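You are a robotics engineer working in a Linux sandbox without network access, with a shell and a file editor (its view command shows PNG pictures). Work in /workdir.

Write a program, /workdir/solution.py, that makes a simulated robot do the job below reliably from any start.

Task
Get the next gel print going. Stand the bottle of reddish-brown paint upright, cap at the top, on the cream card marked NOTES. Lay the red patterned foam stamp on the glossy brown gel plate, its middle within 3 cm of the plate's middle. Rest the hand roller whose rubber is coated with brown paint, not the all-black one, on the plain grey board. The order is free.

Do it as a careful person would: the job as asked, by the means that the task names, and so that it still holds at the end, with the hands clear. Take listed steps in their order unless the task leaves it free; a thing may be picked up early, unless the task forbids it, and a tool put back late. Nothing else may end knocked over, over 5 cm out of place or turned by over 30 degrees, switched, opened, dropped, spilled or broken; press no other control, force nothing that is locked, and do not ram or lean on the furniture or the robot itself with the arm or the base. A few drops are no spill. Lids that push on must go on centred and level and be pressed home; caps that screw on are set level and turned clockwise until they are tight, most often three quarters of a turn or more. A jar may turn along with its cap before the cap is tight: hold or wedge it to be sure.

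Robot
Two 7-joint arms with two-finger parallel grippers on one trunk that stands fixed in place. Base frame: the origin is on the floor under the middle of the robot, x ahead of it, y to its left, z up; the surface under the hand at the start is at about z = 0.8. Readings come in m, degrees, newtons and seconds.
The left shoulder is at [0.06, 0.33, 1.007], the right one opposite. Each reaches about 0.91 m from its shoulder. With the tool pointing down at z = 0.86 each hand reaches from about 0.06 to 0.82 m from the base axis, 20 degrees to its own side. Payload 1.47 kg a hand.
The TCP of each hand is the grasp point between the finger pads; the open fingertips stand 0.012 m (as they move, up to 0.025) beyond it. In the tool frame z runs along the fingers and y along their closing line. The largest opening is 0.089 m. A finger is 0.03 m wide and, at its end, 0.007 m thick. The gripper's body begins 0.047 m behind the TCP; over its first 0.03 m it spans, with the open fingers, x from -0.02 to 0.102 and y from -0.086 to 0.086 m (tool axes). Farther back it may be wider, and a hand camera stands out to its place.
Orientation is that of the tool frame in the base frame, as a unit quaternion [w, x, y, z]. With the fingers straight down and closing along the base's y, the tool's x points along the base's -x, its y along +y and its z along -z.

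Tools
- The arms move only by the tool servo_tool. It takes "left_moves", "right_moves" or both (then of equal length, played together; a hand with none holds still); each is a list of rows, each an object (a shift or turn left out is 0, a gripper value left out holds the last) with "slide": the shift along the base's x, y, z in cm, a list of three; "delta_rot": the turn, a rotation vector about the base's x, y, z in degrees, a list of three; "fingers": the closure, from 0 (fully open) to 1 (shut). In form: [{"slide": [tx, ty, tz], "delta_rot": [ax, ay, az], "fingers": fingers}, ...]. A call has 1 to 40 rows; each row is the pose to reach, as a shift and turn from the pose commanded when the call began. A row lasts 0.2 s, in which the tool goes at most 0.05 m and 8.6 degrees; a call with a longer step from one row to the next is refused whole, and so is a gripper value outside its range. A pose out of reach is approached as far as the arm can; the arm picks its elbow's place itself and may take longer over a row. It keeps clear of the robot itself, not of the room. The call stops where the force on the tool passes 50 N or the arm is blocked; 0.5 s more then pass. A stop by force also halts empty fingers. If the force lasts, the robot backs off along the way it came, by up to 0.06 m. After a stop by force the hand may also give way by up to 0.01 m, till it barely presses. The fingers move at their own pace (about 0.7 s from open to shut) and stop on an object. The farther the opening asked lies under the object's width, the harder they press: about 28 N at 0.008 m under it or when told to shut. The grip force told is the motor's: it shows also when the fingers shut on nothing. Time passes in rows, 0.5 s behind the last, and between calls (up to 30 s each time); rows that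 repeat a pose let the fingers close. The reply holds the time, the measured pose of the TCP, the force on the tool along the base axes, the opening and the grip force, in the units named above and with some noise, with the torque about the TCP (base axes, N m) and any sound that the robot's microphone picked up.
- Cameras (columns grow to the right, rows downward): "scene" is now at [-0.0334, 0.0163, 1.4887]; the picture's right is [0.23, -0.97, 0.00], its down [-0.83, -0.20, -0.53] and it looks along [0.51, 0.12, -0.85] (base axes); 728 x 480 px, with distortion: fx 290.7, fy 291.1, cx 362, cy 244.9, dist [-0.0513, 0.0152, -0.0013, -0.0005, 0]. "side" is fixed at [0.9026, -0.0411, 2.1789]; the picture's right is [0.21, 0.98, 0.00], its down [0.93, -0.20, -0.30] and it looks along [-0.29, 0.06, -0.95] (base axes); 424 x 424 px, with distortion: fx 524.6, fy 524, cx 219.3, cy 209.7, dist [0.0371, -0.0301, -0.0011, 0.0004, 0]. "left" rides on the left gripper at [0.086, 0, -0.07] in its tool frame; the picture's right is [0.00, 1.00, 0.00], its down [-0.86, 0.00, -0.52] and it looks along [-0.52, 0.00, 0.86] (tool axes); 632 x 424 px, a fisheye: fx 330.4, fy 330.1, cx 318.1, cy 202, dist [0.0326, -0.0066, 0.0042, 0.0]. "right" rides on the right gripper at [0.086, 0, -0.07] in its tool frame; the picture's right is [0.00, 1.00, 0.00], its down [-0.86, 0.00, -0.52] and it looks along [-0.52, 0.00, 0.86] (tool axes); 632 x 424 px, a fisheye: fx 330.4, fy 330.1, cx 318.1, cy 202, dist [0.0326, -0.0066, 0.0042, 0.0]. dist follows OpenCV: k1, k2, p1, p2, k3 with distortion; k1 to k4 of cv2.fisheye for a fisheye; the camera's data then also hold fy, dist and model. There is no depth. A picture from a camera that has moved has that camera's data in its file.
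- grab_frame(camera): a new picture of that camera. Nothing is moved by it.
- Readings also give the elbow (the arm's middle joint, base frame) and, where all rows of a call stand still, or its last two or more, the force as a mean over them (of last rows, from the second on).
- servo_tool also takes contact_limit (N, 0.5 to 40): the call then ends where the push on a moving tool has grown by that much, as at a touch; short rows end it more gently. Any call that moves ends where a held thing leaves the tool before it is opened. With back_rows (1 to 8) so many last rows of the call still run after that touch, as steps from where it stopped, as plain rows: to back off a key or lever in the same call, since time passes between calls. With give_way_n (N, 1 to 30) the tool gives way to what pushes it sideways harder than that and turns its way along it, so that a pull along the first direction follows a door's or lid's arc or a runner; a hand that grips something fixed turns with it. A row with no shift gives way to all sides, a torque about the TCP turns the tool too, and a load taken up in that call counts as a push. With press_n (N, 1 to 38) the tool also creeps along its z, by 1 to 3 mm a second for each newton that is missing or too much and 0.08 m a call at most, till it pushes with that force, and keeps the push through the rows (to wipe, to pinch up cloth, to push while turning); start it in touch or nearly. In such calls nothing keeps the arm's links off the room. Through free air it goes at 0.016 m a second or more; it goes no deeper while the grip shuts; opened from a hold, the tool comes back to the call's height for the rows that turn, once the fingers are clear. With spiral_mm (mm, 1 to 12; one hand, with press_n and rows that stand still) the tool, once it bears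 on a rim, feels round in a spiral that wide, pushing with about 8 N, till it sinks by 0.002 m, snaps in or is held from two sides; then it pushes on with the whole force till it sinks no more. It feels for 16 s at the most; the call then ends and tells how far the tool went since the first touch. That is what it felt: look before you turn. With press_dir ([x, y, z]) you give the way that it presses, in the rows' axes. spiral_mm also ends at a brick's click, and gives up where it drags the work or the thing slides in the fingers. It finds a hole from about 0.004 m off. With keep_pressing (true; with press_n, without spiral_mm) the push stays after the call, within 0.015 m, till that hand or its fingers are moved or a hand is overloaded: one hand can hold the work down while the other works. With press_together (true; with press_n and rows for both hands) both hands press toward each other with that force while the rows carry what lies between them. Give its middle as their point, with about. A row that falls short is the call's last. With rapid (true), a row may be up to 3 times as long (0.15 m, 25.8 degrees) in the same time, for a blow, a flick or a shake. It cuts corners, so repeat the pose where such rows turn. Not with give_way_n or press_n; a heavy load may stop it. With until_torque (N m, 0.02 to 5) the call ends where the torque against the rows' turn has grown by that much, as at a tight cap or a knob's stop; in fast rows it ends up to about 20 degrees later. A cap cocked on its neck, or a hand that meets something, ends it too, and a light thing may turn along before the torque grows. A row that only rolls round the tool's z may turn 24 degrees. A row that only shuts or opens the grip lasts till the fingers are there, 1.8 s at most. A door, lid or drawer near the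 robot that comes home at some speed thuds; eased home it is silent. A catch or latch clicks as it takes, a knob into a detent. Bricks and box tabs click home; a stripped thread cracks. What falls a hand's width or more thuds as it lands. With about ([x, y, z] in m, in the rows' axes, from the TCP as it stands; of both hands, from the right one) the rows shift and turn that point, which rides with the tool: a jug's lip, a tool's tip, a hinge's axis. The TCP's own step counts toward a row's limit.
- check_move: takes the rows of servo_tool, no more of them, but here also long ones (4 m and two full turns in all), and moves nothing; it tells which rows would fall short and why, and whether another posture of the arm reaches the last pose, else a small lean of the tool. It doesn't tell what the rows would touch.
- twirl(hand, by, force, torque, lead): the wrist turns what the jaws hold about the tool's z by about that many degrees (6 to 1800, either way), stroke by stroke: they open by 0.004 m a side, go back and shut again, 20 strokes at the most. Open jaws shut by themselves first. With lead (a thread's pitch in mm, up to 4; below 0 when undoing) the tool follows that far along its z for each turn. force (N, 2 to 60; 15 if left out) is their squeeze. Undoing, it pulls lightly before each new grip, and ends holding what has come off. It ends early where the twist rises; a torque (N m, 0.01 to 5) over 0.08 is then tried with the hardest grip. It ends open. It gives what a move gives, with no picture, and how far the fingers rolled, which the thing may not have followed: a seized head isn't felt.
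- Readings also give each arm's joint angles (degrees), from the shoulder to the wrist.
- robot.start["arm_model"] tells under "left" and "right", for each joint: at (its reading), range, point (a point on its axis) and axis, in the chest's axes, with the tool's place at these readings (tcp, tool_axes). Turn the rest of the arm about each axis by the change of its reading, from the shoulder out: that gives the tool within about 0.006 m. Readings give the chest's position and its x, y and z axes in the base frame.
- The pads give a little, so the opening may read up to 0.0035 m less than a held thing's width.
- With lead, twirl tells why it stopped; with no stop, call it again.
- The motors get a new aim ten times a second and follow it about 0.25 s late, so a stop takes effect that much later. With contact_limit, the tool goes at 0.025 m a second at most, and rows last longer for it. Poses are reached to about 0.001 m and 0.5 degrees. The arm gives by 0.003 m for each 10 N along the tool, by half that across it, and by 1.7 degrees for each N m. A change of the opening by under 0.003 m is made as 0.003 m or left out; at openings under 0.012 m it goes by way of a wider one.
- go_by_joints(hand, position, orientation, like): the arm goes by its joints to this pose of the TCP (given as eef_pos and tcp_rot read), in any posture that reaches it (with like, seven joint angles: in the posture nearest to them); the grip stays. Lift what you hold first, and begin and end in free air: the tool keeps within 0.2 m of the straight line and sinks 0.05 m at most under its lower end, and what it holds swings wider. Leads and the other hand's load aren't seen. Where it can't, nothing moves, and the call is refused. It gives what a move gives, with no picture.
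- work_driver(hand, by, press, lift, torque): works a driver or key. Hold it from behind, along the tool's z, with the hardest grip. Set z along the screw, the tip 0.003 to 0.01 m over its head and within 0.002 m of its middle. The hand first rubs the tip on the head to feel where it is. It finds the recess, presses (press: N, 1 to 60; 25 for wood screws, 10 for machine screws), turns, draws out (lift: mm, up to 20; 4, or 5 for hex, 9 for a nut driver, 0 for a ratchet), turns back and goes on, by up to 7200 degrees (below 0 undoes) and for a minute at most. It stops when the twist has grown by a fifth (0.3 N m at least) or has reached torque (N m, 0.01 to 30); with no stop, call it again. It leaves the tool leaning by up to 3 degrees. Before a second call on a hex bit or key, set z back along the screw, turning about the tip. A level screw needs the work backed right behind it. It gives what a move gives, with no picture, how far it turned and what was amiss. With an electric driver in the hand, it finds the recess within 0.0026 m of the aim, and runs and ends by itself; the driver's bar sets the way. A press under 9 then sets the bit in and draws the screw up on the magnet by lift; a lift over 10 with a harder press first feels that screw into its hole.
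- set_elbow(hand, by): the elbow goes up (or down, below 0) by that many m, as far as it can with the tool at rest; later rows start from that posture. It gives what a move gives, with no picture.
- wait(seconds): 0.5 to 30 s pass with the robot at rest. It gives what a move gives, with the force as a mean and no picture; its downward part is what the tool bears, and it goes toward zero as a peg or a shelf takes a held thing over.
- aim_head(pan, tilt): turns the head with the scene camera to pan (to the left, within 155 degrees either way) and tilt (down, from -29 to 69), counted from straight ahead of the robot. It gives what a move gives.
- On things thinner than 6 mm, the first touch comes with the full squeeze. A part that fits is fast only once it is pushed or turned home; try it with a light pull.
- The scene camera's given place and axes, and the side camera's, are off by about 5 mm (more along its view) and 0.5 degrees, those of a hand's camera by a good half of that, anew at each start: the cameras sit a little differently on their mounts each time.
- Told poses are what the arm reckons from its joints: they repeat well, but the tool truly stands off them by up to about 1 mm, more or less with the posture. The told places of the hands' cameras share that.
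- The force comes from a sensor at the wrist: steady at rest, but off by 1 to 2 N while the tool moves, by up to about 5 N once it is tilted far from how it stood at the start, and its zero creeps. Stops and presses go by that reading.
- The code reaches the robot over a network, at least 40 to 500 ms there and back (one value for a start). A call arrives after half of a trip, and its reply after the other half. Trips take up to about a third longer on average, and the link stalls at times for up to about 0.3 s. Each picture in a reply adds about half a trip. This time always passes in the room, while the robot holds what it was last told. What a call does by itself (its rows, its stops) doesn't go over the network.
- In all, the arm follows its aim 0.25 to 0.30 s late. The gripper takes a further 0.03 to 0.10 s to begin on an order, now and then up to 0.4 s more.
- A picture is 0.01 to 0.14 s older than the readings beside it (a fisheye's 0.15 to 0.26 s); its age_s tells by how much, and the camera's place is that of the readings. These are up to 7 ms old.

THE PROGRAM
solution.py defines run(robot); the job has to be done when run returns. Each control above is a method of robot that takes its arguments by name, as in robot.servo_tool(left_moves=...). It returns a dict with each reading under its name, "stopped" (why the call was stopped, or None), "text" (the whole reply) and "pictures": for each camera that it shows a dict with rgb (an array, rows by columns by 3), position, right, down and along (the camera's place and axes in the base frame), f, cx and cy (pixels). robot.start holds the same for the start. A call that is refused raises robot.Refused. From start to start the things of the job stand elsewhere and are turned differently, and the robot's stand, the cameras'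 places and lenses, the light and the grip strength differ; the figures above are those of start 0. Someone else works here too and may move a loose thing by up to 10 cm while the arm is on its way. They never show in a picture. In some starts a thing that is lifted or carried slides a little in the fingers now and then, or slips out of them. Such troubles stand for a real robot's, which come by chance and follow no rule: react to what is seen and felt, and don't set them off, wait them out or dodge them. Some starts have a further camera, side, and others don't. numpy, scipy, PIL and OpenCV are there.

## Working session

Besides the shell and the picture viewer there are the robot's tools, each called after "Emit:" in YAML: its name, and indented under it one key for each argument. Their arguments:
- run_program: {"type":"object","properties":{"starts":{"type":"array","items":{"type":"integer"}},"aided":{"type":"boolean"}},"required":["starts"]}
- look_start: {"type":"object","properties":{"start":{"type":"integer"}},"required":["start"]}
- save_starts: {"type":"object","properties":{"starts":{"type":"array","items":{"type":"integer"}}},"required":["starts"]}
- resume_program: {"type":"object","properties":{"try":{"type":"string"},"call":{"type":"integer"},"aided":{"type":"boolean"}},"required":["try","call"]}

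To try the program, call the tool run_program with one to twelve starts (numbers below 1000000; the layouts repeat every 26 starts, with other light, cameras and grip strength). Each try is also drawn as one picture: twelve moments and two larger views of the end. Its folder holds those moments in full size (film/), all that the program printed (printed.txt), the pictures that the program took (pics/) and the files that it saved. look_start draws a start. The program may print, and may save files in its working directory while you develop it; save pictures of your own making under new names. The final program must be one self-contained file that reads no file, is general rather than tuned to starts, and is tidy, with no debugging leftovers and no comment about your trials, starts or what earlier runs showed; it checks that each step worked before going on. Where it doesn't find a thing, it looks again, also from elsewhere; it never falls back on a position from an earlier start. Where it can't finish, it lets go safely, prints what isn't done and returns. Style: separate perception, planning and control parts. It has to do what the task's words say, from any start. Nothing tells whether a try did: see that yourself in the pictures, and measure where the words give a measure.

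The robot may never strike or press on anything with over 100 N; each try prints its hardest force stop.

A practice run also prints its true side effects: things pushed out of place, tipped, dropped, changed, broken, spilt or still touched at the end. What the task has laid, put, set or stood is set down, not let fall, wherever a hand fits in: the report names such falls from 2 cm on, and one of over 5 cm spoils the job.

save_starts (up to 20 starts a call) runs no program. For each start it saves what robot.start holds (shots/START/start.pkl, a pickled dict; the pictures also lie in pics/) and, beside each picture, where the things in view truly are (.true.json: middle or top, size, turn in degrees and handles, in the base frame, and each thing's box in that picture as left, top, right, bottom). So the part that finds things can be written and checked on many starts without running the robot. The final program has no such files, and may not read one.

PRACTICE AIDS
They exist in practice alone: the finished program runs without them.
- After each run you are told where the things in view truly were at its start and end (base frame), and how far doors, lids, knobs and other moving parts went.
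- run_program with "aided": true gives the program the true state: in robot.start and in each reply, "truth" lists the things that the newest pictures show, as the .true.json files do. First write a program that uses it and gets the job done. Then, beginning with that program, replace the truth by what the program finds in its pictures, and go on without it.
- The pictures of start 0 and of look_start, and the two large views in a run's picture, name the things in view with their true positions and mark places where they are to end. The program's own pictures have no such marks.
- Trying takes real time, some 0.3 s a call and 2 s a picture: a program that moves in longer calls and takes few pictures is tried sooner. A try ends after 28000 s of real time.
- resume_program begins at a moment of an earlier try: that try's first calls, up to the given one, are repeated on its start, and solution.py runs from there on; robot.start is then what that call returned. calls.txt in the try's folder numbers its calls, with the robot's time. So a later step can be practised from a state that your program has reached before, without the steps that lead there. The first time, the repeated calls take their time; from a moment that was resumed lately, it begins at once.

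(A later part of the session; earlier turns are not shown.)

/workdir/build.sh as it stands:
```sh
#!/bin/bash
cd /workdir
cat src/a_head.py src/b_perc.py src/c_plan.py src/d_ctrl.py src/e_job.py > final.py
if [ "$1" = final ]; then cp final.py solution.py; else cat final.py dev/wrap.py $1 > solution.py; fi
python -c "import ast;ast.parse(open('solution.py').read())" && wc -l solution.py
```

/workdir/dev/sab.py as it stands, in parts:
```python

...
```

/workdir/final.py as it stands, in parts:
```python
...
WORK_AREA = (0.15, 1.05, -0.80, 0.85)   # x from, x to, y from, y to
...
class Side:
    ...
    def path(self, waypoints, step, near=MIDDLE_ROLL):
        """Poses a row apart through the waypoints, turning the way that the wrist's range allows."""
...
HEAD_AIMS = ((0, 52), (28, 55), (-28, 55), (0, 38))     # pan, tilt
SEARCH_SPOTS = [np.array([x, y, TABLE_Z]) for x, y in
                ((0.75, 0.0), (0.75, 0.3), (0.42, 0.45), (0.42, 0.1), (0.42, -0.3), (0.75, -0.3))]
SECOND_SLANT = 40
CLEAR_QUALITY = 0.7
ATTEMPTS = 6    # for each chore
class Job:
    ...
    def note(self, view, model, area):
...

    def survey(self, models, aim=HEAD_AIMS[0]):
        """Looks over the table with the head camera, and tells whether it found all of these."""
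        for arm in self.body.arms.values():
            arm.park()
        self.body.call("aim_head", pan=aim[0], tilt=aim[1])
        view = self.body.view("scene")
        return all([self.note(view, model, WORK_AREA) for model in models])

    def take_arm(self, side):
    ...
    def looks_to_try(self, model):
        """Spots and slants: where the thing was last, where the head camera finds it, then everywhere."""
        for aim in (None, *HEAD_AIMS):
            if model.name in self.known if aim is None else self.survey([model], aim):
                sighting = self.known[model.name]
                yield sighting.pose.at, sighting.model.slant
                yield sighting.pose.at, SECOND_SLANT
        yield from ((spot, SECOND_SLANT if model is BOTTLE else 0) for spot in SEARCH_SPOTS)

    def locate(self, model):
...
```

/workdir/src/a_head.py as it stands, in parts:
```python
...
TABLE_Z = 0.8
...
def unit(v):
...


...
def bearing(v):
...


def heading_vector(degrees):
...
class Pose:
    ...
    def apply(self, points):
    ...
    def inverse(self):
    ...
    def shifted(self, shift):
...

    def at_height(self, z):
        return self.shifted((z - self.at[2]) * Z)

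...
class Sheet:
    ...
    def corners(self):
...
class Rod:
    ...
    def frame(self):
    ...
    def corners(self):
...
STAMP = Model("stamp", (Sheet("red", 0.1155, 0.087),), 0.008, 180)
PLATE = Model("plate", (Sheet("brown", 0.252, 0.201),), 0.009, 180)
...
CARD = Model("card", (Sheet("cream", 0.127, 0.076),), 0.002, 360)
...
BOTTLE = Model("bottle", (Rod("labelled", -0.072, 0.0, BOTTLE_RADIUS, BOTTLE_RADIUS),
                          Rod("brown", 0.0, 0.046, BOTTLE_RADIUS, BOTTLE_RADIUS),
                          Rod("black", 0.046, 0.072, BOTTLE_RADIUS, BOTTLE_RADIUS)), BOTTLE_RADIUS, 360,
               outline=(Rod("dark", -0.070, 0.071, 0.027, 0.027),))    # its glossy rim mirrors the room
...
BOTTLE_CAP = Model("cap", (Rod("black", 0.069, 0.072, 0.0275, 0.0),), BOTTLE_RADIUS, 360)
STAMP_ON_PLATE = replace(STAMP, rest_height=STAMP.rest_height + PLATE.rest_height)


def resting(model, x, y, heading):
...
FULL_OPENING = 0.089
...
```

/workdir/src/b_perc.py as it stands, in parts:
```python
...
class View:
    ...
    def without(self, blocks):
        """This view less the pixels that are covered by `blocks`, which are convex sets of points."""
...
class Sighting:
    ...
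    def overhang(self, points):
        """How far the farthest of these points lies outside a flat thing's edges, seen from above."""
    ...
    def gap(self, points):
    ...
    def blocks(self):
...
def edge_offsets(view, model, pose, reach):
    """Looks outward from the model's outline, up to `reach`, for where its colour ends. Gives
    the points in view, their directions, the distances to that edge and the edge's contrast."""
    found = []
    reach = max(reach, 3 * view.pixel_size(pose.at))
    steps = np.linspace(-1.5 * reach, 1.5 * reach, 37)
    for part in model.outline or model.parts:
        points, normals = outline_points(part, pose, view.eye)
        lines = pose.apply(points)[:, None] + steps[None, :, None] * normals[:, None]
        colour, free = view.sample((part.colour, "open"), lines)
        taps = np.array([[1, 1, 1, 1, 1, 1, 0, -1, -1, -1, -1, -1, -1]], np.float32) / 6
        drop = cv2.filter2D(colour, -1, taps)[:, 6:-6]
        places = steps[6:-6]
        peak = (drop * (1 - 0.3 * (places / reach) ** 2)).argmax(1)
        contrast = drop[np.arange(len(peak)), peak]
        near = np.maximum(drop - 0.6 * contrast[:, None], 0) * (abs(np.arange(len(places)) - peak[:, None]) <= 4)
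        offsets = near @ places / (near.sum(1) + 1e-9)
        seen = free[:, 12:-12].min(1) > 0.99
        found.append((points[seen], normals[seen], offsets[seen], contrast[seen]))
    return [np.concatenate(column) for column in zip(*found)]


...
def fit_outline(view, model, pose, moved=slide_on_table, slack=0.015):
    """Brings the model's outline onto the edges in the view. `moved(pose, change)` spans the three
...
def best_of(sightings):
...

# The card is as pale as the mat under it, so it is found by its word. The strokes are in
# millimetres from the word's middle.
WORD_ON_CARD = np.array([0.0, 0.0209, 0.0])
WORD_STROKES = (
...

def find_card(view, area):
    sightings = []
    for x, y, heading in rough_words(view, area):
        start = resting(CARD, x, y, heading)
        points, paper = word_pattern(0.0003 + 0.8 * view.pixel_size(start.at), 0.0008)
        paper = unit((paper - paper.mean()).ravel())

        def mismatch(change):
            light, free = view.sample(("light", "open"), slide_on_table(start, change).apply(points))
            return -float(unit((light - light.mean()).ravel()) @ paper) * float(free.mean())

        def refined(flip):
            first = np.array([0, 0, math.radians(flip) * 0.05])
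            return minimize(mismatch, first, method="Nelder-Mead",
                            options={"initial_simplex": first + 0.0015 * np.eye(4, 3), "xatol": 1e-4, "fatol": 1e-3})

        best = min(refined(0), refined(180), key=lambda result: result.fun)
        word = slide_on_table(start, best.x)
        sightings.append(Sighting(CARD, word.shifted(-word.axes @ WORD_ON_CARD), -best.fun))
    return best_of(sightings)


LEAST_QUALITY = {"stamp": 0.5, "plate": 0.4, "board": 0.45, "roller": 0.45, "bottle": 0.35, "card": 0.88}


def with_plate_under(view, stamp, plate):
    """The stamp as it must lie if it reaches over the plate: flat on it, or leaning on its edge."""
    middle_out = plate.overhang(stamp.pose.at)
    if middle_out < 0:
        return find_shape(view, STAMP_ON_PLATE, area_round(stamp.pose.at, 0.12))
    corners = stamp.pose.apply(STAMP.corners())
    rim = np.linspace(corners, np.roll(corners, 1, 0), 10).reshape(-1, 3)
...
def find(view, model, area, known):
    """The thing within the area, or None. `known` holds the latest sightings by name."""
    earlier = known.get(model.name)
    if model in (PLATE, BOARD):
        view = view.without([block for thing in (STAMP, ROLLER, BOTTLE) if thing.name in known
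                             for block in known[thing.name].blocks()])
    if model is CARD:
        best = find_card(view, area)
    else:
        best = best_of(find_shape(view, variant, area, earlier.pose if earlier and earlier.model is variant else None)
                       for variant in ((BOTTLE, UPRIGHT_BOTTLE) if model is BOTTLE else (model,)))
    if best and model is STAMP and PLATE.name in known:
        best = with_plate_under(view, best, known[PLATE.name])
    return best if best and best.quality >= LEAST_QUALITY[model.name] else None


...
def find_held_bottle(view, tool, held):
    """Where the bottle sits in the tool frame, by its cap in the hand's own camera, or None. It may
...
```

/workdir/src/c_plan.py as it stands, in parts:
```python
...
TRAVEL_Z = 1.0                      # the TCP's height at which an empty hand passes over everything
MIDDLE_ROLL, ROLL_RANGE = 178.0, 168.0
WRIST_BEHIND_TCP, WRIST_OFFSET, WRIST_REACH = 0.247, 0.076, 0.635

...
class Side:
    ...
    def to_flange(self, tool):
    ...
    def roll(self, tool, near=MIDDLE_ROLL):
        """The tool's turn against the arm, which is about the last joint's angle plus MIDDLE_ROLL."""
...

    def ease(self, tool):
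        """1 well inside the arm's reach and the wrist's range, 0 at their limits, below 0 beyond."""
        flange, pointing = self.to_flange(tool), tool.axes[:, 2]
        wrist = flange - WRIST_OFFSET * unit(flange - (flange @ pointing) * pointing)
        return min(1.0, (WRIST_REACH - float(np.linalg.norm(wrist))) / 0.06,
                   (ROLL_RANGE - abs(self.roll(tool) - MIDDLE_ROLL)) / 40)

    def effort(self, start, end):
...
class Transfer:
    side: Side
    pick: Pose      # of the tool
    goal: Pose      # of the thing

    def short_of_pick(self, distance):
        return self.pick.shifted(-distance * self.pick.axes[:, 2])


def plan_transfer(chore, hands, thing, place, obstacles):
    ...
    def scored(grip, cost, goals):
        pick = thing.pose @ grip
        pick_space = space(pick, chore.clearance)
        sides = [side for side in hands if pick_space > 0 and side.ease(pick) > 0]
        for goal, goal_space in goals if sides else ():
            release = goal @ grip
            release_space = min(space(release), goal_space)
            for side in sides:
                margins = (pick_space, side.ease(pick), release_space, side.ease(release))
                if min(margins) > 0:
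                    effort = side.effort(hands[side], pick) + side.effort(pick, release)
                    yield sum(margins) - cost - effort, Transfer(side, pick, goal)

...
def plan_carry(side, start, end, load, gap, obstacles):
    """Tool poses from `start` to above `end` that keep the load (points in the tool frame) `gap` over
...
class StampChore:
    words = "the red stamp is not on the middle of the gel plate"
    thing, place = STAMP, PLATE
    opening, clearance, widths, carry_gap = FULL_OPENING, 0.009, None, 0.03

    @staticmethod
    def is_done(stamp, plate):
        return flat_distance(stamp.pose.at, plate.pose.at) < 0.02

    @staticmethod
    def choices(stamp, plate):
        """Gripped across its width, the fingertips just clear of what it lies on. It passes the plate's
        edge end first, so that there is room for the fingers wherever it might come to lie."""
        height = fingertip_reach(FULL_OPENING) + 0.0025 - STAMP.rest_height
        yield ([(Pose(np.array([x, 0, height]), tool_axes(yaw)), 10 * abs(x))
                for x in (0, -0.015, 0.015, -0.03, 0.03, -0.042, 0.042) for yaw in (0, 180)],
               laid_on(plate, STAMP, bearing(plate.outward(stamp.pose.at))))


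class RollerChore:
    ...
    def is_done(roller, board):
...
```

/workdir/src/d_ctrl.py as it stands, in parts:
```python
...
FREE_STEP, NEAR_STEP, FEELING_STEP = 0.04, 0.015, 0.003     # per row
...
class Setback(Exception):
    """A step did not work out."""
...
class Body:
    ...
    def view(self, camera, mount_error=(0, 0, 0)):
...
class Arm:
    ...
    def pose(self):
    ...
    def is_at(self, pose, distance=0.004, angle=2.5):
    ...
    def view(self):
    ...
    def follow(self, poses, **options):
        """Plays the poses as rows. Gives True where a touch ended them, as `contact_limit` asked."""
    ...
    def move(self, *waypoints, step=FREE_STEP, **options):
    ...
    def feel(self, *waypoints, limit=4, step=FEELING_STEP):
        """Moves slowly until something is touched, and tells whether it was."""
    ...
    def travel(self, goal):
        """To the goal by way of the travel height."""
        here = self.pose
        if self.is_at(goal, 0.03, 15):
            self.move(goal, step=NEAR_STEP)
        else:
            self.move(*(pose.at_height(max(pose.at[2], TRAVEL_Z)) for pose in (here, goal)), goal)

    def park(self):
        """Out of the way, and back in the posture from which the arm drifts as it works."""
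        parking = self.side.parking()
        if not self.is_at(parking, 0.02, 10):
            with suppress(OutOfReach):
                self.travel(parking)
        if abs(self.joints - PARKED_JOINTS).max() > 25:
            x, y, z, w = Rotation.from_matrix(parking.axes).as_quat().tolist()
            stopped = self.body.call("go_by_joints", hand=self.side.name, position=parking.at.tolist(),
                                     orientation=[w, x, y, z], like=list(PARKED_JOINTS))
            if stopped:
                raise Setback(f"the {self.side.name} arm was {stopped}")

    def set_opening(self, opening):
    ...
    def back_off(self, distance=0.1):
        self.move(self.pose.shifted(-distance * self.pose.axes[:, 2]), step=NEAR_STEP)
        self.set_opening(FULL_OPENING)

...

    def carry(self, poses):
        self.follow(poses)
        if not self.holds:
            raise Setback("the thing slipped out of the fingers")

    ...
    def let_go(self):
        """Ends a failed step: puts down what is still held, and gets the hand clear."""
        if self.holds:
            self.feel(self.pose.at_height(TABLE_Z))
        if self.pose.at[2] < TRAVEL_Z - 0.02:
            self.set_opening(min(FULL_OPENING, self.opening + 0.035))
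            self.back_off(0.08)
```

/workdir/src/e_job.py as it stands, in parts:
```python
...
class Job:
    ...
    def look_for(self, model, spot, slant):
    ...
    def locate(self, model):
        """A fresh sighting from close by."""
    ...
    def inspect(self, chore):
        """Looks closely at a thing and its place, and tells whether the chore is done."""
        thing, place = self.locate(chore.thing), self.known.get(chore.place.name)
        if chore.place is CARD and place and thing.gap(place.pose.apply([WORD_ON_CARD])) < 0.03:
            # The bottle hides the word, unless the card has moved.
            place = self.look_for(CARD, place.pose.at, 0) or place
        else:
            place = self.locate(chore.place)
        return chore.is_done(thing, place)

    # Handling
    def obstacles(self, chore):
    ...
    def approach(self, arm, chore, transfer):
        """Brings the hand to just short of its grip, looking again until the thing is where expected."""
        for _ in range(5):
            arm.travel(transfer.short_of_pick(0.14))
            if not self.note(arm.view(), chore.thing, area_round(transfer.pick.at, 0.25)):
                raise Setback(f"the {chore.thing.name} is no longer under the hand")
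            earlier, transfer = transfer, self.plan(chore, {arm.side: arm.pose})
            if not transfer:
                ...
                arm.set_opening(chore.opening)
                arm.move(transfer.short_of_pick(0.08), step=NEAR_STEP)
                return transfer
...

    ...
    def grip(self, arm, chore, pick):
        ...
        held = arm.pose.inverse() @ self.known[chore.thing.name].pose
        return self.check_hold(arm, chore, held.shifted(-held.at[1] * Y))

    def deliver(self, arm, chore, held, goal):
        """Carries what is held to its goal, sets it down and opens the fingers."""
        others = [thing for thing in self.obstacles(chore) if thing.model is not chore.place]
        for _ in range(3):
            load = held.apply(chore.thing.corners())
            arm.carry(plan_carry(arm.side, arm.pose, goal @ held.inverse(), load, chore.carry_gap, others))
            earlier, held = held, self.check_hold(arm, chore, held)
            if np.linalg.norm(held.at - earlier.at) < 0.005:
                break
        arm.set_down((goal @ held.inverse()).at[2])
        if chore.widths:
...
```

```bash
cd /workdir; python - <<'E'
def sub(path, pairs):
    s=open(path).read()
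    for a,b in pairs:
        assert s.count(a)==1,(path,a,s.count(a))
        s=s.replace(a,b)
    open(path,'w').write(s)

sub('src/a_head.py',[
('''STAMP_ON_PLATE = replace(STAMP, rest_height=STAMP.rest_height + PLATE.rest_height)
''','''STAMP_ON_PLATE = replace(STAMP, rest_height=STAMP.rest_height + PLATE.rest_height)
CARD_UNDER_BOTTLE = replace(CARD, slant=40.0)
'''),
('''    def at_height(self, z):
''','''    def backed(self, distance):
        return self.shifted(-distance * self.axes[:, 2])

    def at_height(self, z):
'''),
])
sub('src/b_perc.py',[
('''# The card is as pale as the mat under it, so it is found by its word. The strokes are in
# millimetres from the word's middle.
''','''# The card is told from other pale things by its word. The strokes are in millimetres from the
# word's middle.
'''),
('''def find_card(view, area):
''','''def find_word(view, area):
    """The card, where its word can be read, or None."""
'''),
('''        sightings.append(Sighting(CARD, word.shifted(-word.axes @ WORD_ON_CARD), -best.fun))
    return best_of(sightings)


LEAST_QUALITY = {"stamp": 0.5, "plate": 0.4, "board": 0.45, "roller": 0.45, "bottle": 0.35, "card": 0.88}
''','''        sightings.append(Sighting(CARD, word.shifted(-word.axes @ WORD_ON_CARD), -best.fun))
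    return best_of(sighting for sighting in sightings if sighting.quality > 0.88)


def find_covered_card(view, card, bottle):
    """The card by its outline, near its last sighting, where the bottle hides its word; else None."""
    if card and bottle and bottle.gap(card.pose.apply([WORD_ON_CARD])) < 0.03:
        return fit_outline(view.without(bottle.blocks()), CARD_UNDER_BOTTLE, card.pose)
    return None


LEAST_QUALITY = {"stamp": 0.5, "plate": 0.4, "board": 0.45, "roller": 0.45, "bottle": 0.35, "card": 0.4}
'''),
('''        best = find_card(view, area)
''','''        best = find_word(view, area) or find_covered_card(view, earlier, known.get(BOTTLE.name))
'''),
])
sub('src/c_plan.py',[
('''    def ease(self, tool):
        """1 well inside the arm's reach and the wrist's range, 0 at their limits, below 0 beyond."""
        flange, pointing = self.to_flange(tool), tool.axes[:, 2]
        wrist = flange - WRIST_OFFSET * unit(flange - (flange @ pointing) * pointing)
        return min(1.0, (WRIST_REACH - float(np.linalg.norm(wrist))) / 0.06,
                   (ROLL_RANGE - abs(self.roll(tool) - MIDDLE_ROLL)) / 40)
''','''    def spare_reach(self, tool):
        flange, pointing = self.to_flange(tool), tool.axes[:, 2]
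        wrist = flange - WRIST_OFFSET * unit(flange - (flange @ pointing) * pointing)
        return WRIST_REACH - float(np.linalg.norm(wrist))

    def ease(self, tool):
        """1 well inside the arm's reach and the wrist's range, 0 at their limits, below 0 beyond."""
        return min(1.0, self.spare_reach(tool) / 0.06, (ROLL_RANGE - abs(self.roll(tool) - MIDDLE_ROLL)) / 40)

    def drawn_in(self, tool):
        """The pose, brought as much nearer to the shoulder at its height as the arm's reach demands."""
        return tool.shifted(1.2 * min(0.0, self.spare_reach(tool)) * heading_vector(bearing(self.to_flange(tool))))
'''),
('''    goal: Pose      # of the thing

    def short_of_pick(self, distance):
        return self.pick.shifted(-distance * self.pick.axes[:, 2])
''','''    goal: Pose      # of the thing
'''),
('''        sides = [side for side in hands if pick_space > 0 and side.ease(pick) > 0]
''','''        sides = [side for side in hands if min(pick_space, side.ease(pick), side.ease(pick.backed(RUN_UP))) > 0]
'''),
('''MIDDLE_ROLL, ROLL_RANGE = 178.0, 168.0
''','''RUN_UP = 0.08                       # from this far back the fingers go straight in to grip
MIDDLE_ROLL, ROLL_RANGE = 178.0, 168.0
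'''),
])
sub('src/d_ctrl.py',[
('''        """To the goal by way of the travel height."""
        here = self.pose
        if self.is_at(goal, 0.03, 15):
            self.move(goal, step=NEAR_STEP)
        else:
            self.move(*(pose.at_height(max(pose.at[2], TRAVEL_Z)) for pose in (here, goal)), goal)
''','''        """To the goal, or as near as the arm reaches, by way of the travel height."""
        if self.is_at(goal, 0.03, 15):
            self.move(self.side.drawn_in(goal), step=NEAR_STEP)
        else:
            high = [pose.at_height(max(pose.at[2], TRAVEL_Z)) for pose in (self.pose, goal)]
            self.move(*map(self.side.drawn_in, (*high, goal)))
'''),
('''        self.move(self.pose.shifted(-distance * self.pose.axes[:, 2]), step=NEAR_STEP)
''','''        with suppress(OutOfReach):
            self.move(self.side.drawn_in(self.pose.backed(distance)), step=NEAR_STEP)
'''),
('''    def carry(self, poses):
        self.follow(poses)
''','''    def carry(self, poses, **options):
        self.follow(poses, **options)
'''),
('''        """Ends a failed step: puts down what is still held, and gets the hand clear."""
        if self.holds:
            self.feel(self.pose.at_height(TABLE_Z))
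        if self.pose.at[2] < TRAVEL_Z - 0.02:
            self.set_opening(min(FULL_OPENING, self.opening + 0.035))
            self.back_off(0.08)
''','''        """Ends a failed step: puts down what is still held, and takes the hand away."""
        if self.holds:
            with suppress(OutOfReach):
                self.feel(self.side.drawn_in(self.pose.at_height(TABLE_Z)))
        if self.pose.at[2] < TRAVEL_Z - 0.02:
            self.set_opening(min(FULL_OPENING, self.opening + 0.035))
            self.back_off(RUN_UP)
        self.park()
'''),
])
sub('src/e_job.py',[
('''        thing, place = self.locate(chore.thing), self.known.get(chore.place.name)
        if chore.place is CARD and place and thing.gap(place.pose.apply([WORD_ON_CARD])) < 0.03:
            # The bottle hides the word, unless the card has moved.
            place = self.look_for(CARD, place.pose.at, 0) or place
        else:
            place = self.locate(chore.place)
        return chore.is_done(thing, place)
''','''        return chore.is_done(self.locate(chore.thing), self.locate(chore.place))
'''),
('transfer.short_of_pick(0.14)','transfer.pick.backed(0.14)'),
('transfer.short_of_pick(0.08)','transfer.pick.backed(RUN_UP)'),
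('''    @staticmethod
    def check_hold(arm, chore, held):
        """The thing's pose in the tool frame now. Only the bottle's place is so small that a slide matters."""
        seen = find_held_bottle(arm.view(), arm.pose, held) if chore is BottleChore else None
        return seen or held

''',''),
('''        return self.check_hold(arm, chore, held.shifted(-held.at[1] * Y))

    def deliver(self, arm, chore, held, goal):
        """Carries what is held to its goal, sets it down and opens the fingers."""
        others = [thing for thing in self.obstacles(chore) if thing.model is not chore.place]
        for _ in range(3):
            load = held.apply(chore.thing.corners())
            arm.carry(plan_carry(arm.side, arm.pose, goal @ held.inverse(), load, chore.carry_gap, others))
            earlier, held = held, self.check_hold(arm, chore, held)
            if np.linalg.norm(held.at - earlier.at) < 0.005:
                break
        arm.set_down''','''        return held.shifted(-held.at[1] * Y)

    def way(self, arm, chore, held, goal):
        others = [thing for thing in self.obstacles(chore) if thing.model is not chore.place]
        load = held.apply(chore.thing.corners())
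        return plan_carry(arm.side, arm.pose, goal @ held.inverse(), load, chore.carry_gap, others)

    def carry_bottle(self, arm, held, goal):
        """Brings the bottle above its goal and gives its pose in the tool frame. A bottle that has slid
        in the fingers would miss the card or shove it, so it is looked at after every stretch, and
        the hand feels its way near the card."""
        card = self.known[CARD.name]
        held = find_held_bottle(arm.view(), arm.pose, held) or held
        for _ in range(10):
            poses = self.way(arm, BottleChore, held, goal)
            far = list(itertools.takewhile(lambda tool: card.overhang((tool @ held).at) > 0.05, poses))
            if len(far) > 3:
                arm.carry(far)
            else:
                arm.carry(poses, contact_limit=2.5)
            earlier, held = held, find_held_bottle(arm.view(), arm.pose, held) or held
            if arm.is_at(poses[-1]) and np.linalg.norm(held.at - earlier.at) < 0.005:
                return held
        raise Setback("the bottle does not keep still in the fingers")

    def deliver(self, arm, chore, held, goal):
        """Carries what is held to its goal, sets it down and opens the fingers."""
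        if chore is BottleChore:
            held = self.carry_bottle(arm, held, goal)
        else:
            arm.carry(self.way(arm, chore, held, goal))
        arm.set_down'''),
])
E
./build.sh; cat tools/plan1.py | head -40; grep -n "" runs/017_start17/calls.txt | sed -n '108,120p' | cut -c1-150
```

```text
1343 solution.py
import sys,time; sys.path.insert(0,'tools')
from lib import *
exec(open('final.py').read())
exec(open('dev/wrap.py').read().split('LOG=')[0]); exec('def truepose'+open('dev/wrap.py').read().split('def truepose')[1].split('class Spy')[0])
for s in range(26):
    d,th=start(s); job=Job.__new__(Job); job.known={}
    for m in (STAMP,PLATE,BOARD,CARD,ROLLER,BOTTLE):
        c,h=truepose(m.name,th); job.known[m.name]=Sighting(m,resting(m,c[0],c[1],h),1)
    out=f'{s:2d}'; t=time.time()
    for ch in CHORES:
        tr=job.plan(ch,{sd:sd.parking() for sd in SIDES})
        if not tr: out+=' | NONE'; continue
        thing=job.known[ch.thing.name]; held=tr.pick.inverse()@thing.pose; load=held.apply(ch.thing.corners())
        obs=[o for o in job.obstacles(ch) if o.model is not ch.place]
        ps=plan_carry(tr.side,tr.pick,(tr.goal@held.inverse()),load,ch.carry_gap,obs)
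        hand=np.concatenate(hand_blocks(ch.opening))
        g=lambda P: min(o.gap(P) for o in obs)*1000
        out+=f" | {tr.side.name[0]} x{held.inverse().at[0]*1000:3.0f} e{tr.side.ease(tr.pick):.1f}/{tr.side.ease((tr.goal@held.inverse())):.1f} r{tr.side.roll(tr.pick):3.0f}>{tr.side.roll((tr.goal@held.inverse())):3.0f} h{min(o.gap(tr.pick.apply(hand)) for o in job.obstacles(ch))*1000:3.0f} n{len(ps)} c{g(np.concatenate([p.apply(load) for p in ps])):3.0f}/{g(np.concatenate([p.apply(hand) for p in ps])):3.0f}"
        if ch is BottleChore: out+=f" lean{math.degrees(math.acos(-tr.pick.axes[2,2])):.0f}"
        job.known[ch.thing.name]=Sighting(thing.model,(tr.goal@held.inverse())@held,1)
    print(out,f'{time.time()-t:.1f}s')
108:108 227.4 s servo_tool
109:109 228.4 s wait
110:110 228.5 s grab_frame
111:111 237.4 s servo_tool
112:112 240.4 s servo_tool
113:113 241.4 s servo_tool
114:114 243.1 s servo_tool
115:115 244.3 s servo_tool
116:116 245.5 s servo_tool
117:117 246.3 s servo_tool
118:118 247.2 s servo_tool
119:119 248.0 s servo_tool
120:120 248.9 s servo_tool
```

```bash
cd /workdir; python - <<'E'
s=open('src/e_job.py').read()
a=s.index("        card = self.known[CARD.name]\n        held = find_held"); b=s.index('        raise Setback("the bottle does not keep still')
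s=s[:a]+'''        card = self.known[CARD.name]
        held = find_held_bottle(arm.view(), arm.pose, held) or held
        poses = self.way(arm, BottleChore, held, goal)
        arm.carry(list(itertools.takewhile(lambda tool: card.overhang((tool @ held).at) > 0.05, poses)))
        for _ in range(10):
            earlier, held = held, find_held_bottle(arm.view(), arm.pose, held) or held
            if arm.is_at(poses[-1]) and np.linalg.norm(held.at - earlier.at) < 0.005:
                return held
            poses = self.way(arm, BottleChore, held, goal)
            arm.carry(poses, contact_limit=2.5)
'''+s[b:]
open('src/e_job.py','w').write(s)
E
./build.sh; python tools/plan1.py | cut -c1-170
```

```text
1341 solution.py
 0 | l x  0 e1.0/1.0 r167>113 h130 n38 c 93/ 84 | r x  3 e0.9/1.0 r 47> 91 h 69 n35 c 48/ 71 | l x 15 e0.9/1.0 r 48>123 h 58 n59 c 54/ 47 lean28 0.4s
 1 | l x  0 e1.0/1.0 r185>116 h123 n42 c 93/ 84 | r x  3 e1.0/1.0 r216>159 h 51 n19 c 48/ 55 | l x 15 e0.9/1.0 r 47>123 h 58 n56 c 37/ 60 lean28 0.4s
 2 | l x  0 e1.0/1.0 r120>116 h 79 n25 c123/ 92 | r x  3 e1.0/1.0 r 71>182 h 81 n44 c 45/ 69 | l x 15 e0.9/0.8 r 47>185 h 58 n68 c 41/ 60 lean28 0.4s
 3 | l x  0 e1.0/1.0 r147>113 h159 n40 c 77/ 81 | r x  3 e1.0/1.0 r175>216 h 35 n34 c  2/ 43 | l x 15 e0.9/1.0 r 48>103 h 58 n56 c 47/ 60 lean28 0.4s
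 4 | l x  0 e1.0/1.0 r163>113 h 68 n32 c 93/ 84 | r x  3 e0.9/1.0 r 47>132 h 69 n37 c 48/ 71 | l x 15 e0.9/1.0 r 48>124 h 27 n59 c 63/ 30 lean28 0.4s
 5 | l x  0 e1.0/1.0 r190>113 h240 n50 c123/ 92 | r x  3 e1.0/1.0 r 59> 83 h 69 n24 c 24/ 70 | l x 15 e0.9/1.0 r 48> 99 h 52 n59 c 40/ 53 lean28 0.4s
 6 | l x  0 e1.0/1.0 r219>291 h213 n28 c100/137 | r x  3 e1.0/1.0 r144>208 h 55 n37 c 34/ 60 | l x 15 e0.8/1.0 r 44>137 h 58 n52 c 84/ 60 lean28 0.4s
 7 | l x  0 e1.0/1.0 r170>122 h187 n43 c123/ 92 | r x  3 e1.0/1.0 r 69> 63 h 90 n22 c 75/ 94 | l x 15 e1.0/1.0 r 55> 88 h 58 n56 c 51/ 60 lean28 0.4s
 8 | l x  0 e1.0/1.0 r213>293 h 44 n27 c 93/134 | r x  3 e1.0/1.0 r227>193 h 51 n23 c 46/ 55 | l x 15 e0.9/1.0 r 48>120 h 58 n60 c 43/ 60 lean28 0.4s
 9 | l x  0 e1.0/1.0 r190>121 h146 n41 c 71/ 71 | r x  3 e1.0/1.0 r214>249 h 46 n31 c 26/ 48 | l x 15 e1.0/0.9 r 50>181 h 58 n55 c 52/ 60 lean28 0.4s
10 | l x  0 e1.0/1.0 r188>119 h248 n51 c 83/ 74 | r x  3 e1.0/1.0 r208>192 h 29 n21 c 30/ 37 | l x 15 e1.0/1.0 r 51>146 h 58 n60 c 71/ 60 lean28 0.4s
11 | l x  0 e1.0/1.0 r147>113 h223 n44 c123/ 92 | r x  3 e1.0/1.0 r 74>176 h 69 n45 c 60/ 71 | l x 15 e0.9/1.0 r 48> 93 h 58 n50 c 43/ 60 lean28 0.4s
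12 | l x  0 e1.0/1.0 r153>119 h216 n42 c 93/ 84 | r x  3 e1.0/1.0 r221>219 h 51 n28 c 47/ 55 | l x 15 e1.0/1.0 r 51>109 h 58 n55 c 45/ 60 lean28 0.4s
13 | l x  0 e1.0/1.0 r159>124 h141 n37 c 93/ 84 | r x  3 e1.0/1.0 r215>262 h 51 n32 c 47/ 55 | l x 15 e1.0/1.0 r 54> 89 h 58 n53 c 25/ 38 lean28 0.4s
14 | l x  0 e1.0/1.0 r 49>119 h161 n27 c 84/ 80 | r x  3 e1.0/1.0 r125> 69 h 22 n21 c 38/ 29 | l x 15 e1.0/1.0 r 51>106 h 58 n56 c 58/ 60 lean28 0.4s
15 | l x  0 e1.0/1.0 r171>116 h231 n47 c104/ 90 | r x  3 e1.0/1.0 r218>155 h 15 n25 c 11/ 24 | l x 15 e0.9/1.0 r 47>140 h 58 n48 c 62/ 60 lean28 0.4s
16 | l x  0 e1.0/1.0 r226>299 h201 n27 c123/139 | r x  3 e1.0/1.0 r 74>155 h 70 n37 c 35/ 70 | l x 15 e1.0/1.0 r 51>126 h 58 n58 c 62/ 60 lean28 0.4s
17 | l x  0 e1.0/1.0 r169>116 h184 n45 c123/ 92 | r x  3 e1.0/1.0 r223>223 h 31 n34 c 43/ 36 | l x 15 e1.0/1.0 r 52> 86 h 58 n58 c 44/ 60 lean28 0.4s
18 | l x  0 e1.0/1.0 r223>127 h280 n58 c 93/ 84 | l x  3 e1.0/1.0 r 66> 58 h 69 n12 c 45/ 71 | l x 15 e1.0/1.0 r 58> 98 h 35 n53 c 51/ 35 lean28 0.4s
19 | l x  0 e1.0/1.0 r180>119 h100 n38 c124/ 93 | r x  3 e1.0/1.0 r202>264 h 22 n35 c  4/ 31 | l x 15 e1.0/1.0 r 52>108 h 59 n56 c 36/ 60 lean28 0.4s
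20 | l x  0 e1.0/1.0 r218>296 h209 n26 c123/165 | r x  3 e1.0/1.0 r 50>170 h 67 n48 c 24/ 68 | l x 15 e1.0/1.0 r 52>101 h 58 n60 c 53/ 60 lean28 0.5s
21 | l x  0 e1.0/1.0 r224>301 h207 n30 c123/165 | r x  3 e1.0/1.0 r 59>139 h 69 n44 c 10/ 65 | l x 15 e1.0/0.9 r 50>166 h 58 n66 c 30/ 60 lean28 0.5s
22 | l x  0 e1.0/1.0 r 58>116 h 84 n21 c 93/ 84 | r x  3 e1.0/1.0 r 53>189 h 69 n56 c 48/ 71 | l x 15 e1.0/1.0 r 52>103 h 58 n58 c 50/ 60 lean28 0.5s
23 | l x  0 e1.0/1.0 r135>111 h 65 n27 c 93/ 84 | r x  3 e1.0/1.0 r222>171 h 51 n19 c 48/ 56 | l x 15 e0.8/1.0 r 44>118 h 58 n57 c 59/ 60 lean28 0.4s
24 | l x  0 e1.0/1.0 r169>124 h135 n36 c111/ 92 | r x  3 e1.0/1.0 r216>302 h 18 n48 c 16/ 25 | l x 15 e1.0/1.0 r 54>107 h 58 n58 c 32/ 60 lean28 0.5s
25 | l x  0 e1.0/1.0 r226>296 h 85 n24 c 93/134 | r x  3 e1.0/1.0 r216>275 h 51 n39 c 47/ 55 | l x 15 e0.9/1.0 r 47>103 h 58 n55 c 25/ 60 lean28 0.4s
```

Emit:
resume_program:
  try: "017_start17"
  call: 116
  aided: true

```text
start 17: the program ran to its end; ended at 1260 s after 436 calls; force stops 0; side effects: none; picture: runs/018_start17/film.png
truly, at the start (base frame, m): burnt sienna paint bottle middle [0.502, -0.06, 0.829], turned -90.0 degrees; chipboard journal card middle [0.651, 0.146, 0.801], turned 45.0 degrees; damask foam stamp middle [0.348, 0.51, 0.804], turned 111.0 degrees; gel plate face top [0.43, 0.15, 0.809], turned -90.0 degrees; sienna brayer middle [0.302, -0.051, 0.813], turned 96.0 degrees; greyboard cover middle [0.38, -0.399, 0.801], turned -146.0 degrees; burnt sienna paint bottle lid middle [0.43, -0.06, 0.829], turned to 0.0 degrees (shut 0.0, open 150.0); gel printing plate middle [0.43, 0.15, 0.804], turned -90.0 degrees; sienna brayer roller middle [0.223, -0.059, 0.816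], turned to -2.5 degrees (shut 0.0, open 360.0); bottom tea-dyed page middle [0.66, -0.285, 0.8], its own corners [[0.517, -0.182, 0.8], [0.524, -0.398, 0.801], [0.803, -0.388, 0.8], [0.796, -0.172, 0.8]], 100% lying open; middle tea-dyed page middle [0.663, -0.289, 0.801], its own corners [[0.524, -0.18, 0.8], [0.523, -0.396, 0.801], [0.801, -0.398, 0.8], [0.803, -0.182, 0.801]], 100% lying open; top tea-dyed page middle [0.666, -0.293, 0.801], its own corners [[0.532, -0.178, 0.801], [0.521, -0.394, 0.801], [0.8, -0.408, 0.801], [0.811, -0.193, 0.801]], 100% lying open; small teal and brown print middle [0.743, 0.351, 0.8], its own corners [[0.66, 0.382, 0.8], [0.734, 0.263, 0.8], [0.826, 0.32, 0.801], [0.752, 0.439, 0.8]], 100% lying open; spare black brayer middle [0.618, -0.49, 0.813], turned -87.0 degrees
truly, at the end (base frame, m): burnt sienna paint bottle middle [0.647, 0.122, 0.831], turned 19.0 degrees; chipboard journal card middle [0.651, 0.146, 0.801], turned 45.0 degrees; damask foam stamp middle [0.43, 0.146, 0.813], turned 0.0 degrees; gel plate face top [0.43, 0.15, 0.809], turned -90.0 degrees; sienna brayer middle [0.384, -0.407, 0.816], turned 34.0 degrees; greyboard cover middle [0.38, -0.399, 0.801], turned -146.0 degrees; sienna brayer roller middle [0.34, -0.341, 0.818], turned to -1.7 degrees (shut 0.0, open 360.0)
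truly, parts that move: burnt sienna paint bottle lid turns from 0 (shut) to 150 (open) degrees: 0 at the start, 0 to 0 on the way, 0 at the end; sienna brayer roller turns from 0 (shut) to 360 (open) degrees: -2.5 at the start, -3 to -1.7 on the way, -1.7 at the end; spare black brayer roller turns from 0 (shut) to 360 (open) degrees: 0 at the start, 0 to 0 on the way, 0 at the end; lime green paint bottle lid turns from 0 (shut) to 150 (open) degrees: 0 at the start, 0 to 0 on the way, 0 at the end; pewter grey paint tube lid turns from 0 (shut) to 150 (open) degrees: -0 at the start, -0 to -0 on the way, -0 at the end; yellow ochre paint bottle lid turns from 0 (shut) to 150 (open) degrees: -0 at the start, -0 to -0 on the way, -0 at the end; turquoise paint tube lid turns from 0 (shut) to 150 (open) degrees: -0 at the start, -0 to -0 on the way, -0 at the end; middle lamp switch turns from -9 (shut) to 9 (open) degrees: 9 at the start, 9 to 9 on the way, 9 at the end
Setback with the bottle: the card is nowhere to be seen.
Setback with the bottle: the card is nowhere to be seen.
Setback with the bottle: the card is nowhere to be seen.
Setback with the bottle: the card is nowhere to be seen.
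Setback with the bottle: the card is nowhere to be seen.
Setback with the bottle: the card is nowhere to be seen.
Setback with the bottle: the card is nowhere to be seen.
Not done: the paint bottle does not stand on the NOTES card.
```

```bash
cd /workdir; ls runs | tail -3; head -14 runs/018_start17/log.txt | cut -c1-170; grep -n "def carry_bottle" -A 20 src/e_job.py; cat tools/rep.py
```

```text
017_start22
017_start23
018_start17
[1] t251 L n23   [0.2198, 0.6199, 1.0781] q [29, -66, -47, 121, -44, 109, -41] ez 1.1609 F [0.1, 0.1, 0.2] w 0.0887 0.0 
[2] t253 GBJ left [-18, -35, -31, 125, -17, 86, -72] 
[5] snap 1 scene
   see stamp q0.59 [0.442 0.146] 85 err [12. -0.] -4.8 
   see plate q0.92 [0.436 0.148] 0 err [ 6. -2.] 0.1 
   see roller q0.91 [ 0.39  -0.401] 124 err [10.  0.] -0.2 
   see board q0.43 [ 0.401 -0.72 ] -3 err [  21. -321.] 53.4 REJECTED
   see bottle q0.89 [0.657 0.117] -72 err [ 8. -1.] -1.8 
   see card q0.91 [ 1.    -0.182] 28 err [ 349. -328.] -17.3 
[6] t265 L n17   [0.4478, 0.182, 1.0002] q [24, -12, -18, 128, 30, 68, -105] ez 1.3043 F [0.4, 0.1, -0.1] w 0.0887 0.1 
[8] snap 2 left
   see stamp^ q0.99 [0.43  0.145] 91 err [-0. -1.] 0.7 
[9] t272 L n27   [0.3951, 0.132, 0.9994] q [-5, -40, 44, 146, 1, 46, 55] ez 1.2569 F [0.1, -0.1, -0.1] w 0.0887 0.0 
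[11] snap 3 left
137:    def carry_bottle(self, arm, held, goal):
138-        """Brings the bottle above its goal and gives its pose in the tool frame. A bottle that has slid
139-        in the fingers would miss the card or shove it, so it is looked at after every stretch, and
140-        the hand feels its way near the card."""
141-        card = self.known[CARD.name]
142-        held = find_held_bottle(arm.view(), arm.pose, held) or held
143-        poses = self.way(arm, BottleChore, held, goal)
144-        arm.carry(list(itertools.takewhile(lambda tool: card.overhang((tool @ held).at) > 0.05, poses)))
145-        for _ in range(10):
146-            earlier, held = held, find_held_bottle(arm.view(), arm.pose, held) or held
147-            if arm.is_at(poses[-1]) and np.linalg.norm(held.at - earlier.at) < 0.005:
148-                return held
149-            poses = self.way(arm, BottleChore, held, goal)
150-            arm.carry(poses, contact_limit=2.5)
151-        raise Setback("the bottle does not keep still in the fingers")
152-
153-    def deliver(self, arm, chore, held, goal):
154-        """Carries what is held to its goal, sets it down and opens the fingers."""
155-        if chore is BottleChore:
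156-            held = self.carry_bottle(arm, held, goal)
157-        else:
import sys,glob,re,os
for pat in sys.argv[1:]:
  for d in sorted(glob.glob(f'runs/{pat}*'),key=lambda x:(x.split('_')[0],int(re.findall(r'start(\d+)',x)[0]))):
    if not os.path.exists(d+'/log.txt'): continue
    L=open(d+'/log.txt').read().split('\n'); print('==',d,[l for l in L if ' t' in l and l.startswith('[')][-1].split()[:2])
    q={}
    for i,l in enumerate(L):
        m=re.match(r'\s+see (\S+) q(\S+)',l)
        if m and 'REJ' not in l: q.setdefault(m[1],[]).append(float(m[2]))
        if 'PRINT' in l or ('REJ' in l and 'card' not in l) or ('STOP' in l and 'force on the tool changed' not in l and 'held thing' not in l) or ('TRUE' in l and ' in ' not in l) or 'seen None' in l: print('  ',i+1,l.strip()[:170])
    print('   minq',{k:min(v) for k,v in q.items()})
```

```bash
cd /workdir; cat > tools/sub.py <<'E'
def sub(path, pairs):
    s=open(path).read()
    for a,b in pairs:
        assert s.count(a)==1,(path,a,s.count(a))
        s=s.replace(a,b)
    open(path,'w').write(s)
E
python - <<'E'
import sys; sys.path.insert(0,'tools'); from sub import sub
sub('src/b_perc.py',[
('''def find_covered_card(view, card, bottle):
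    """The card by its outline, near its last sighting, where the bottle hides its word; else None."""
    if card and bottle and bottle.gap(card.pose.apply([WORD_ON_CARD])) < 0.03:
        return fit_outline(view.without(bottle.blocks()), CARD_UNDER_BOTTLE, card.pose)
    return None
''','''def word_is_hidden(known):
    card, bottle = known.get(CARD.name), known.get(BOTTLE.name)
    return bool(card and bottle) and bottle.gap(card.pose.apply([WORD_ON_CARD])) < 0.03
'''),
('''        best = find_word(view, area) or find_covered_card(view, earlier, known.get(BOTTLE.name))
''','''        best = find_word(view, area)
        if not best and word_is_hidden(known):
            best = fit_outline(view.without(known[BOTTLE.name].blocks()), CARD_UNDER_BOTTLE, earlier.pose)
'''),
])
sub('src/e_job.py',[
('''SECOND_SLANT = 40
''','''OTHER_SLANTS = (40, 60)
'''),
('''        """Looks over the table with the head camera, and tells whether it found all of these."""
''','''        """Looks over the table with the head camera, and yields what it finds of these things. Being
        rough, its sightings don't replace earlier ones."""
'''),
('''        return all([self.note(view, model, WORK_AREA) for model in models])
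''','''        found = []
        for model in models:
            if sighting := find(view, model, WORK_AREA, self.known):
                self.known.setdefault(model.name, sighting)
                found.append(sighting)
        return found
'''),
('and yields what it finds','and gives what it finds'),
('''        for aim in (None, *HEAD_AIMS):
            if model.name in self.known if aim is None else self.survey([model], aim):
                sighting = self.known[model.name]
                yield sighting.pose.at, sighting.model.slant
                yield sighting.pose.at, SECOND_SLANT
        yield from ((spot, SECOND_SLANT if model is BOTTLE else 0) for spot in SEARCH_SPOTS)
''','''        hints = itertools.chain(filter(None, [self.known.get(model.name)]),
                                (sighting for aim in HEAD_AIMS for sighting in self.survey([model], aim)))
        for hint in hints:
            yield from ((hint.pose.at, slant) for slant in dict.fromkeys((hint.model.slant, *OTHER_SLANTS)))
        yield from ((spot, OTHER_SLANTS[0] if model is BOTTLE else 0) for spot in SEARCH_SPOTS)
'''),
('''        return chore.is_done(self.locate(chore.thing), self.locate(chore.place))
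''','''        thing = self.locate(chore.thing)
        if thing.model is BOTTLE and word_is_hidden(self.known):
            return False    # it lies on the card, of which too little shows till it stands
        return chore.is_done(thing, self.locate(chore.place))
'''),
])
E
cat > dev/s1.py <<'E'
SCEN={1.0645:dict(bottle=(0.0,-0.01,-150)),        #17 lying on the card
      1.1094:dict(bottle=0.75),                    #19
      1.073:dict(bottle=0.9,roller=0.5),           #24
      1.0239:dict(stamp=0.6,bottle=0.3),           #25
      }
E
cat dev/s1.py dev/sab.py > dev/x3.py; ./build.sh dev/x3.py; python -m pyflakes final.py 2>&1 | head
```

```text
1374 solution.py
python3.13: No module named pyflakes
```

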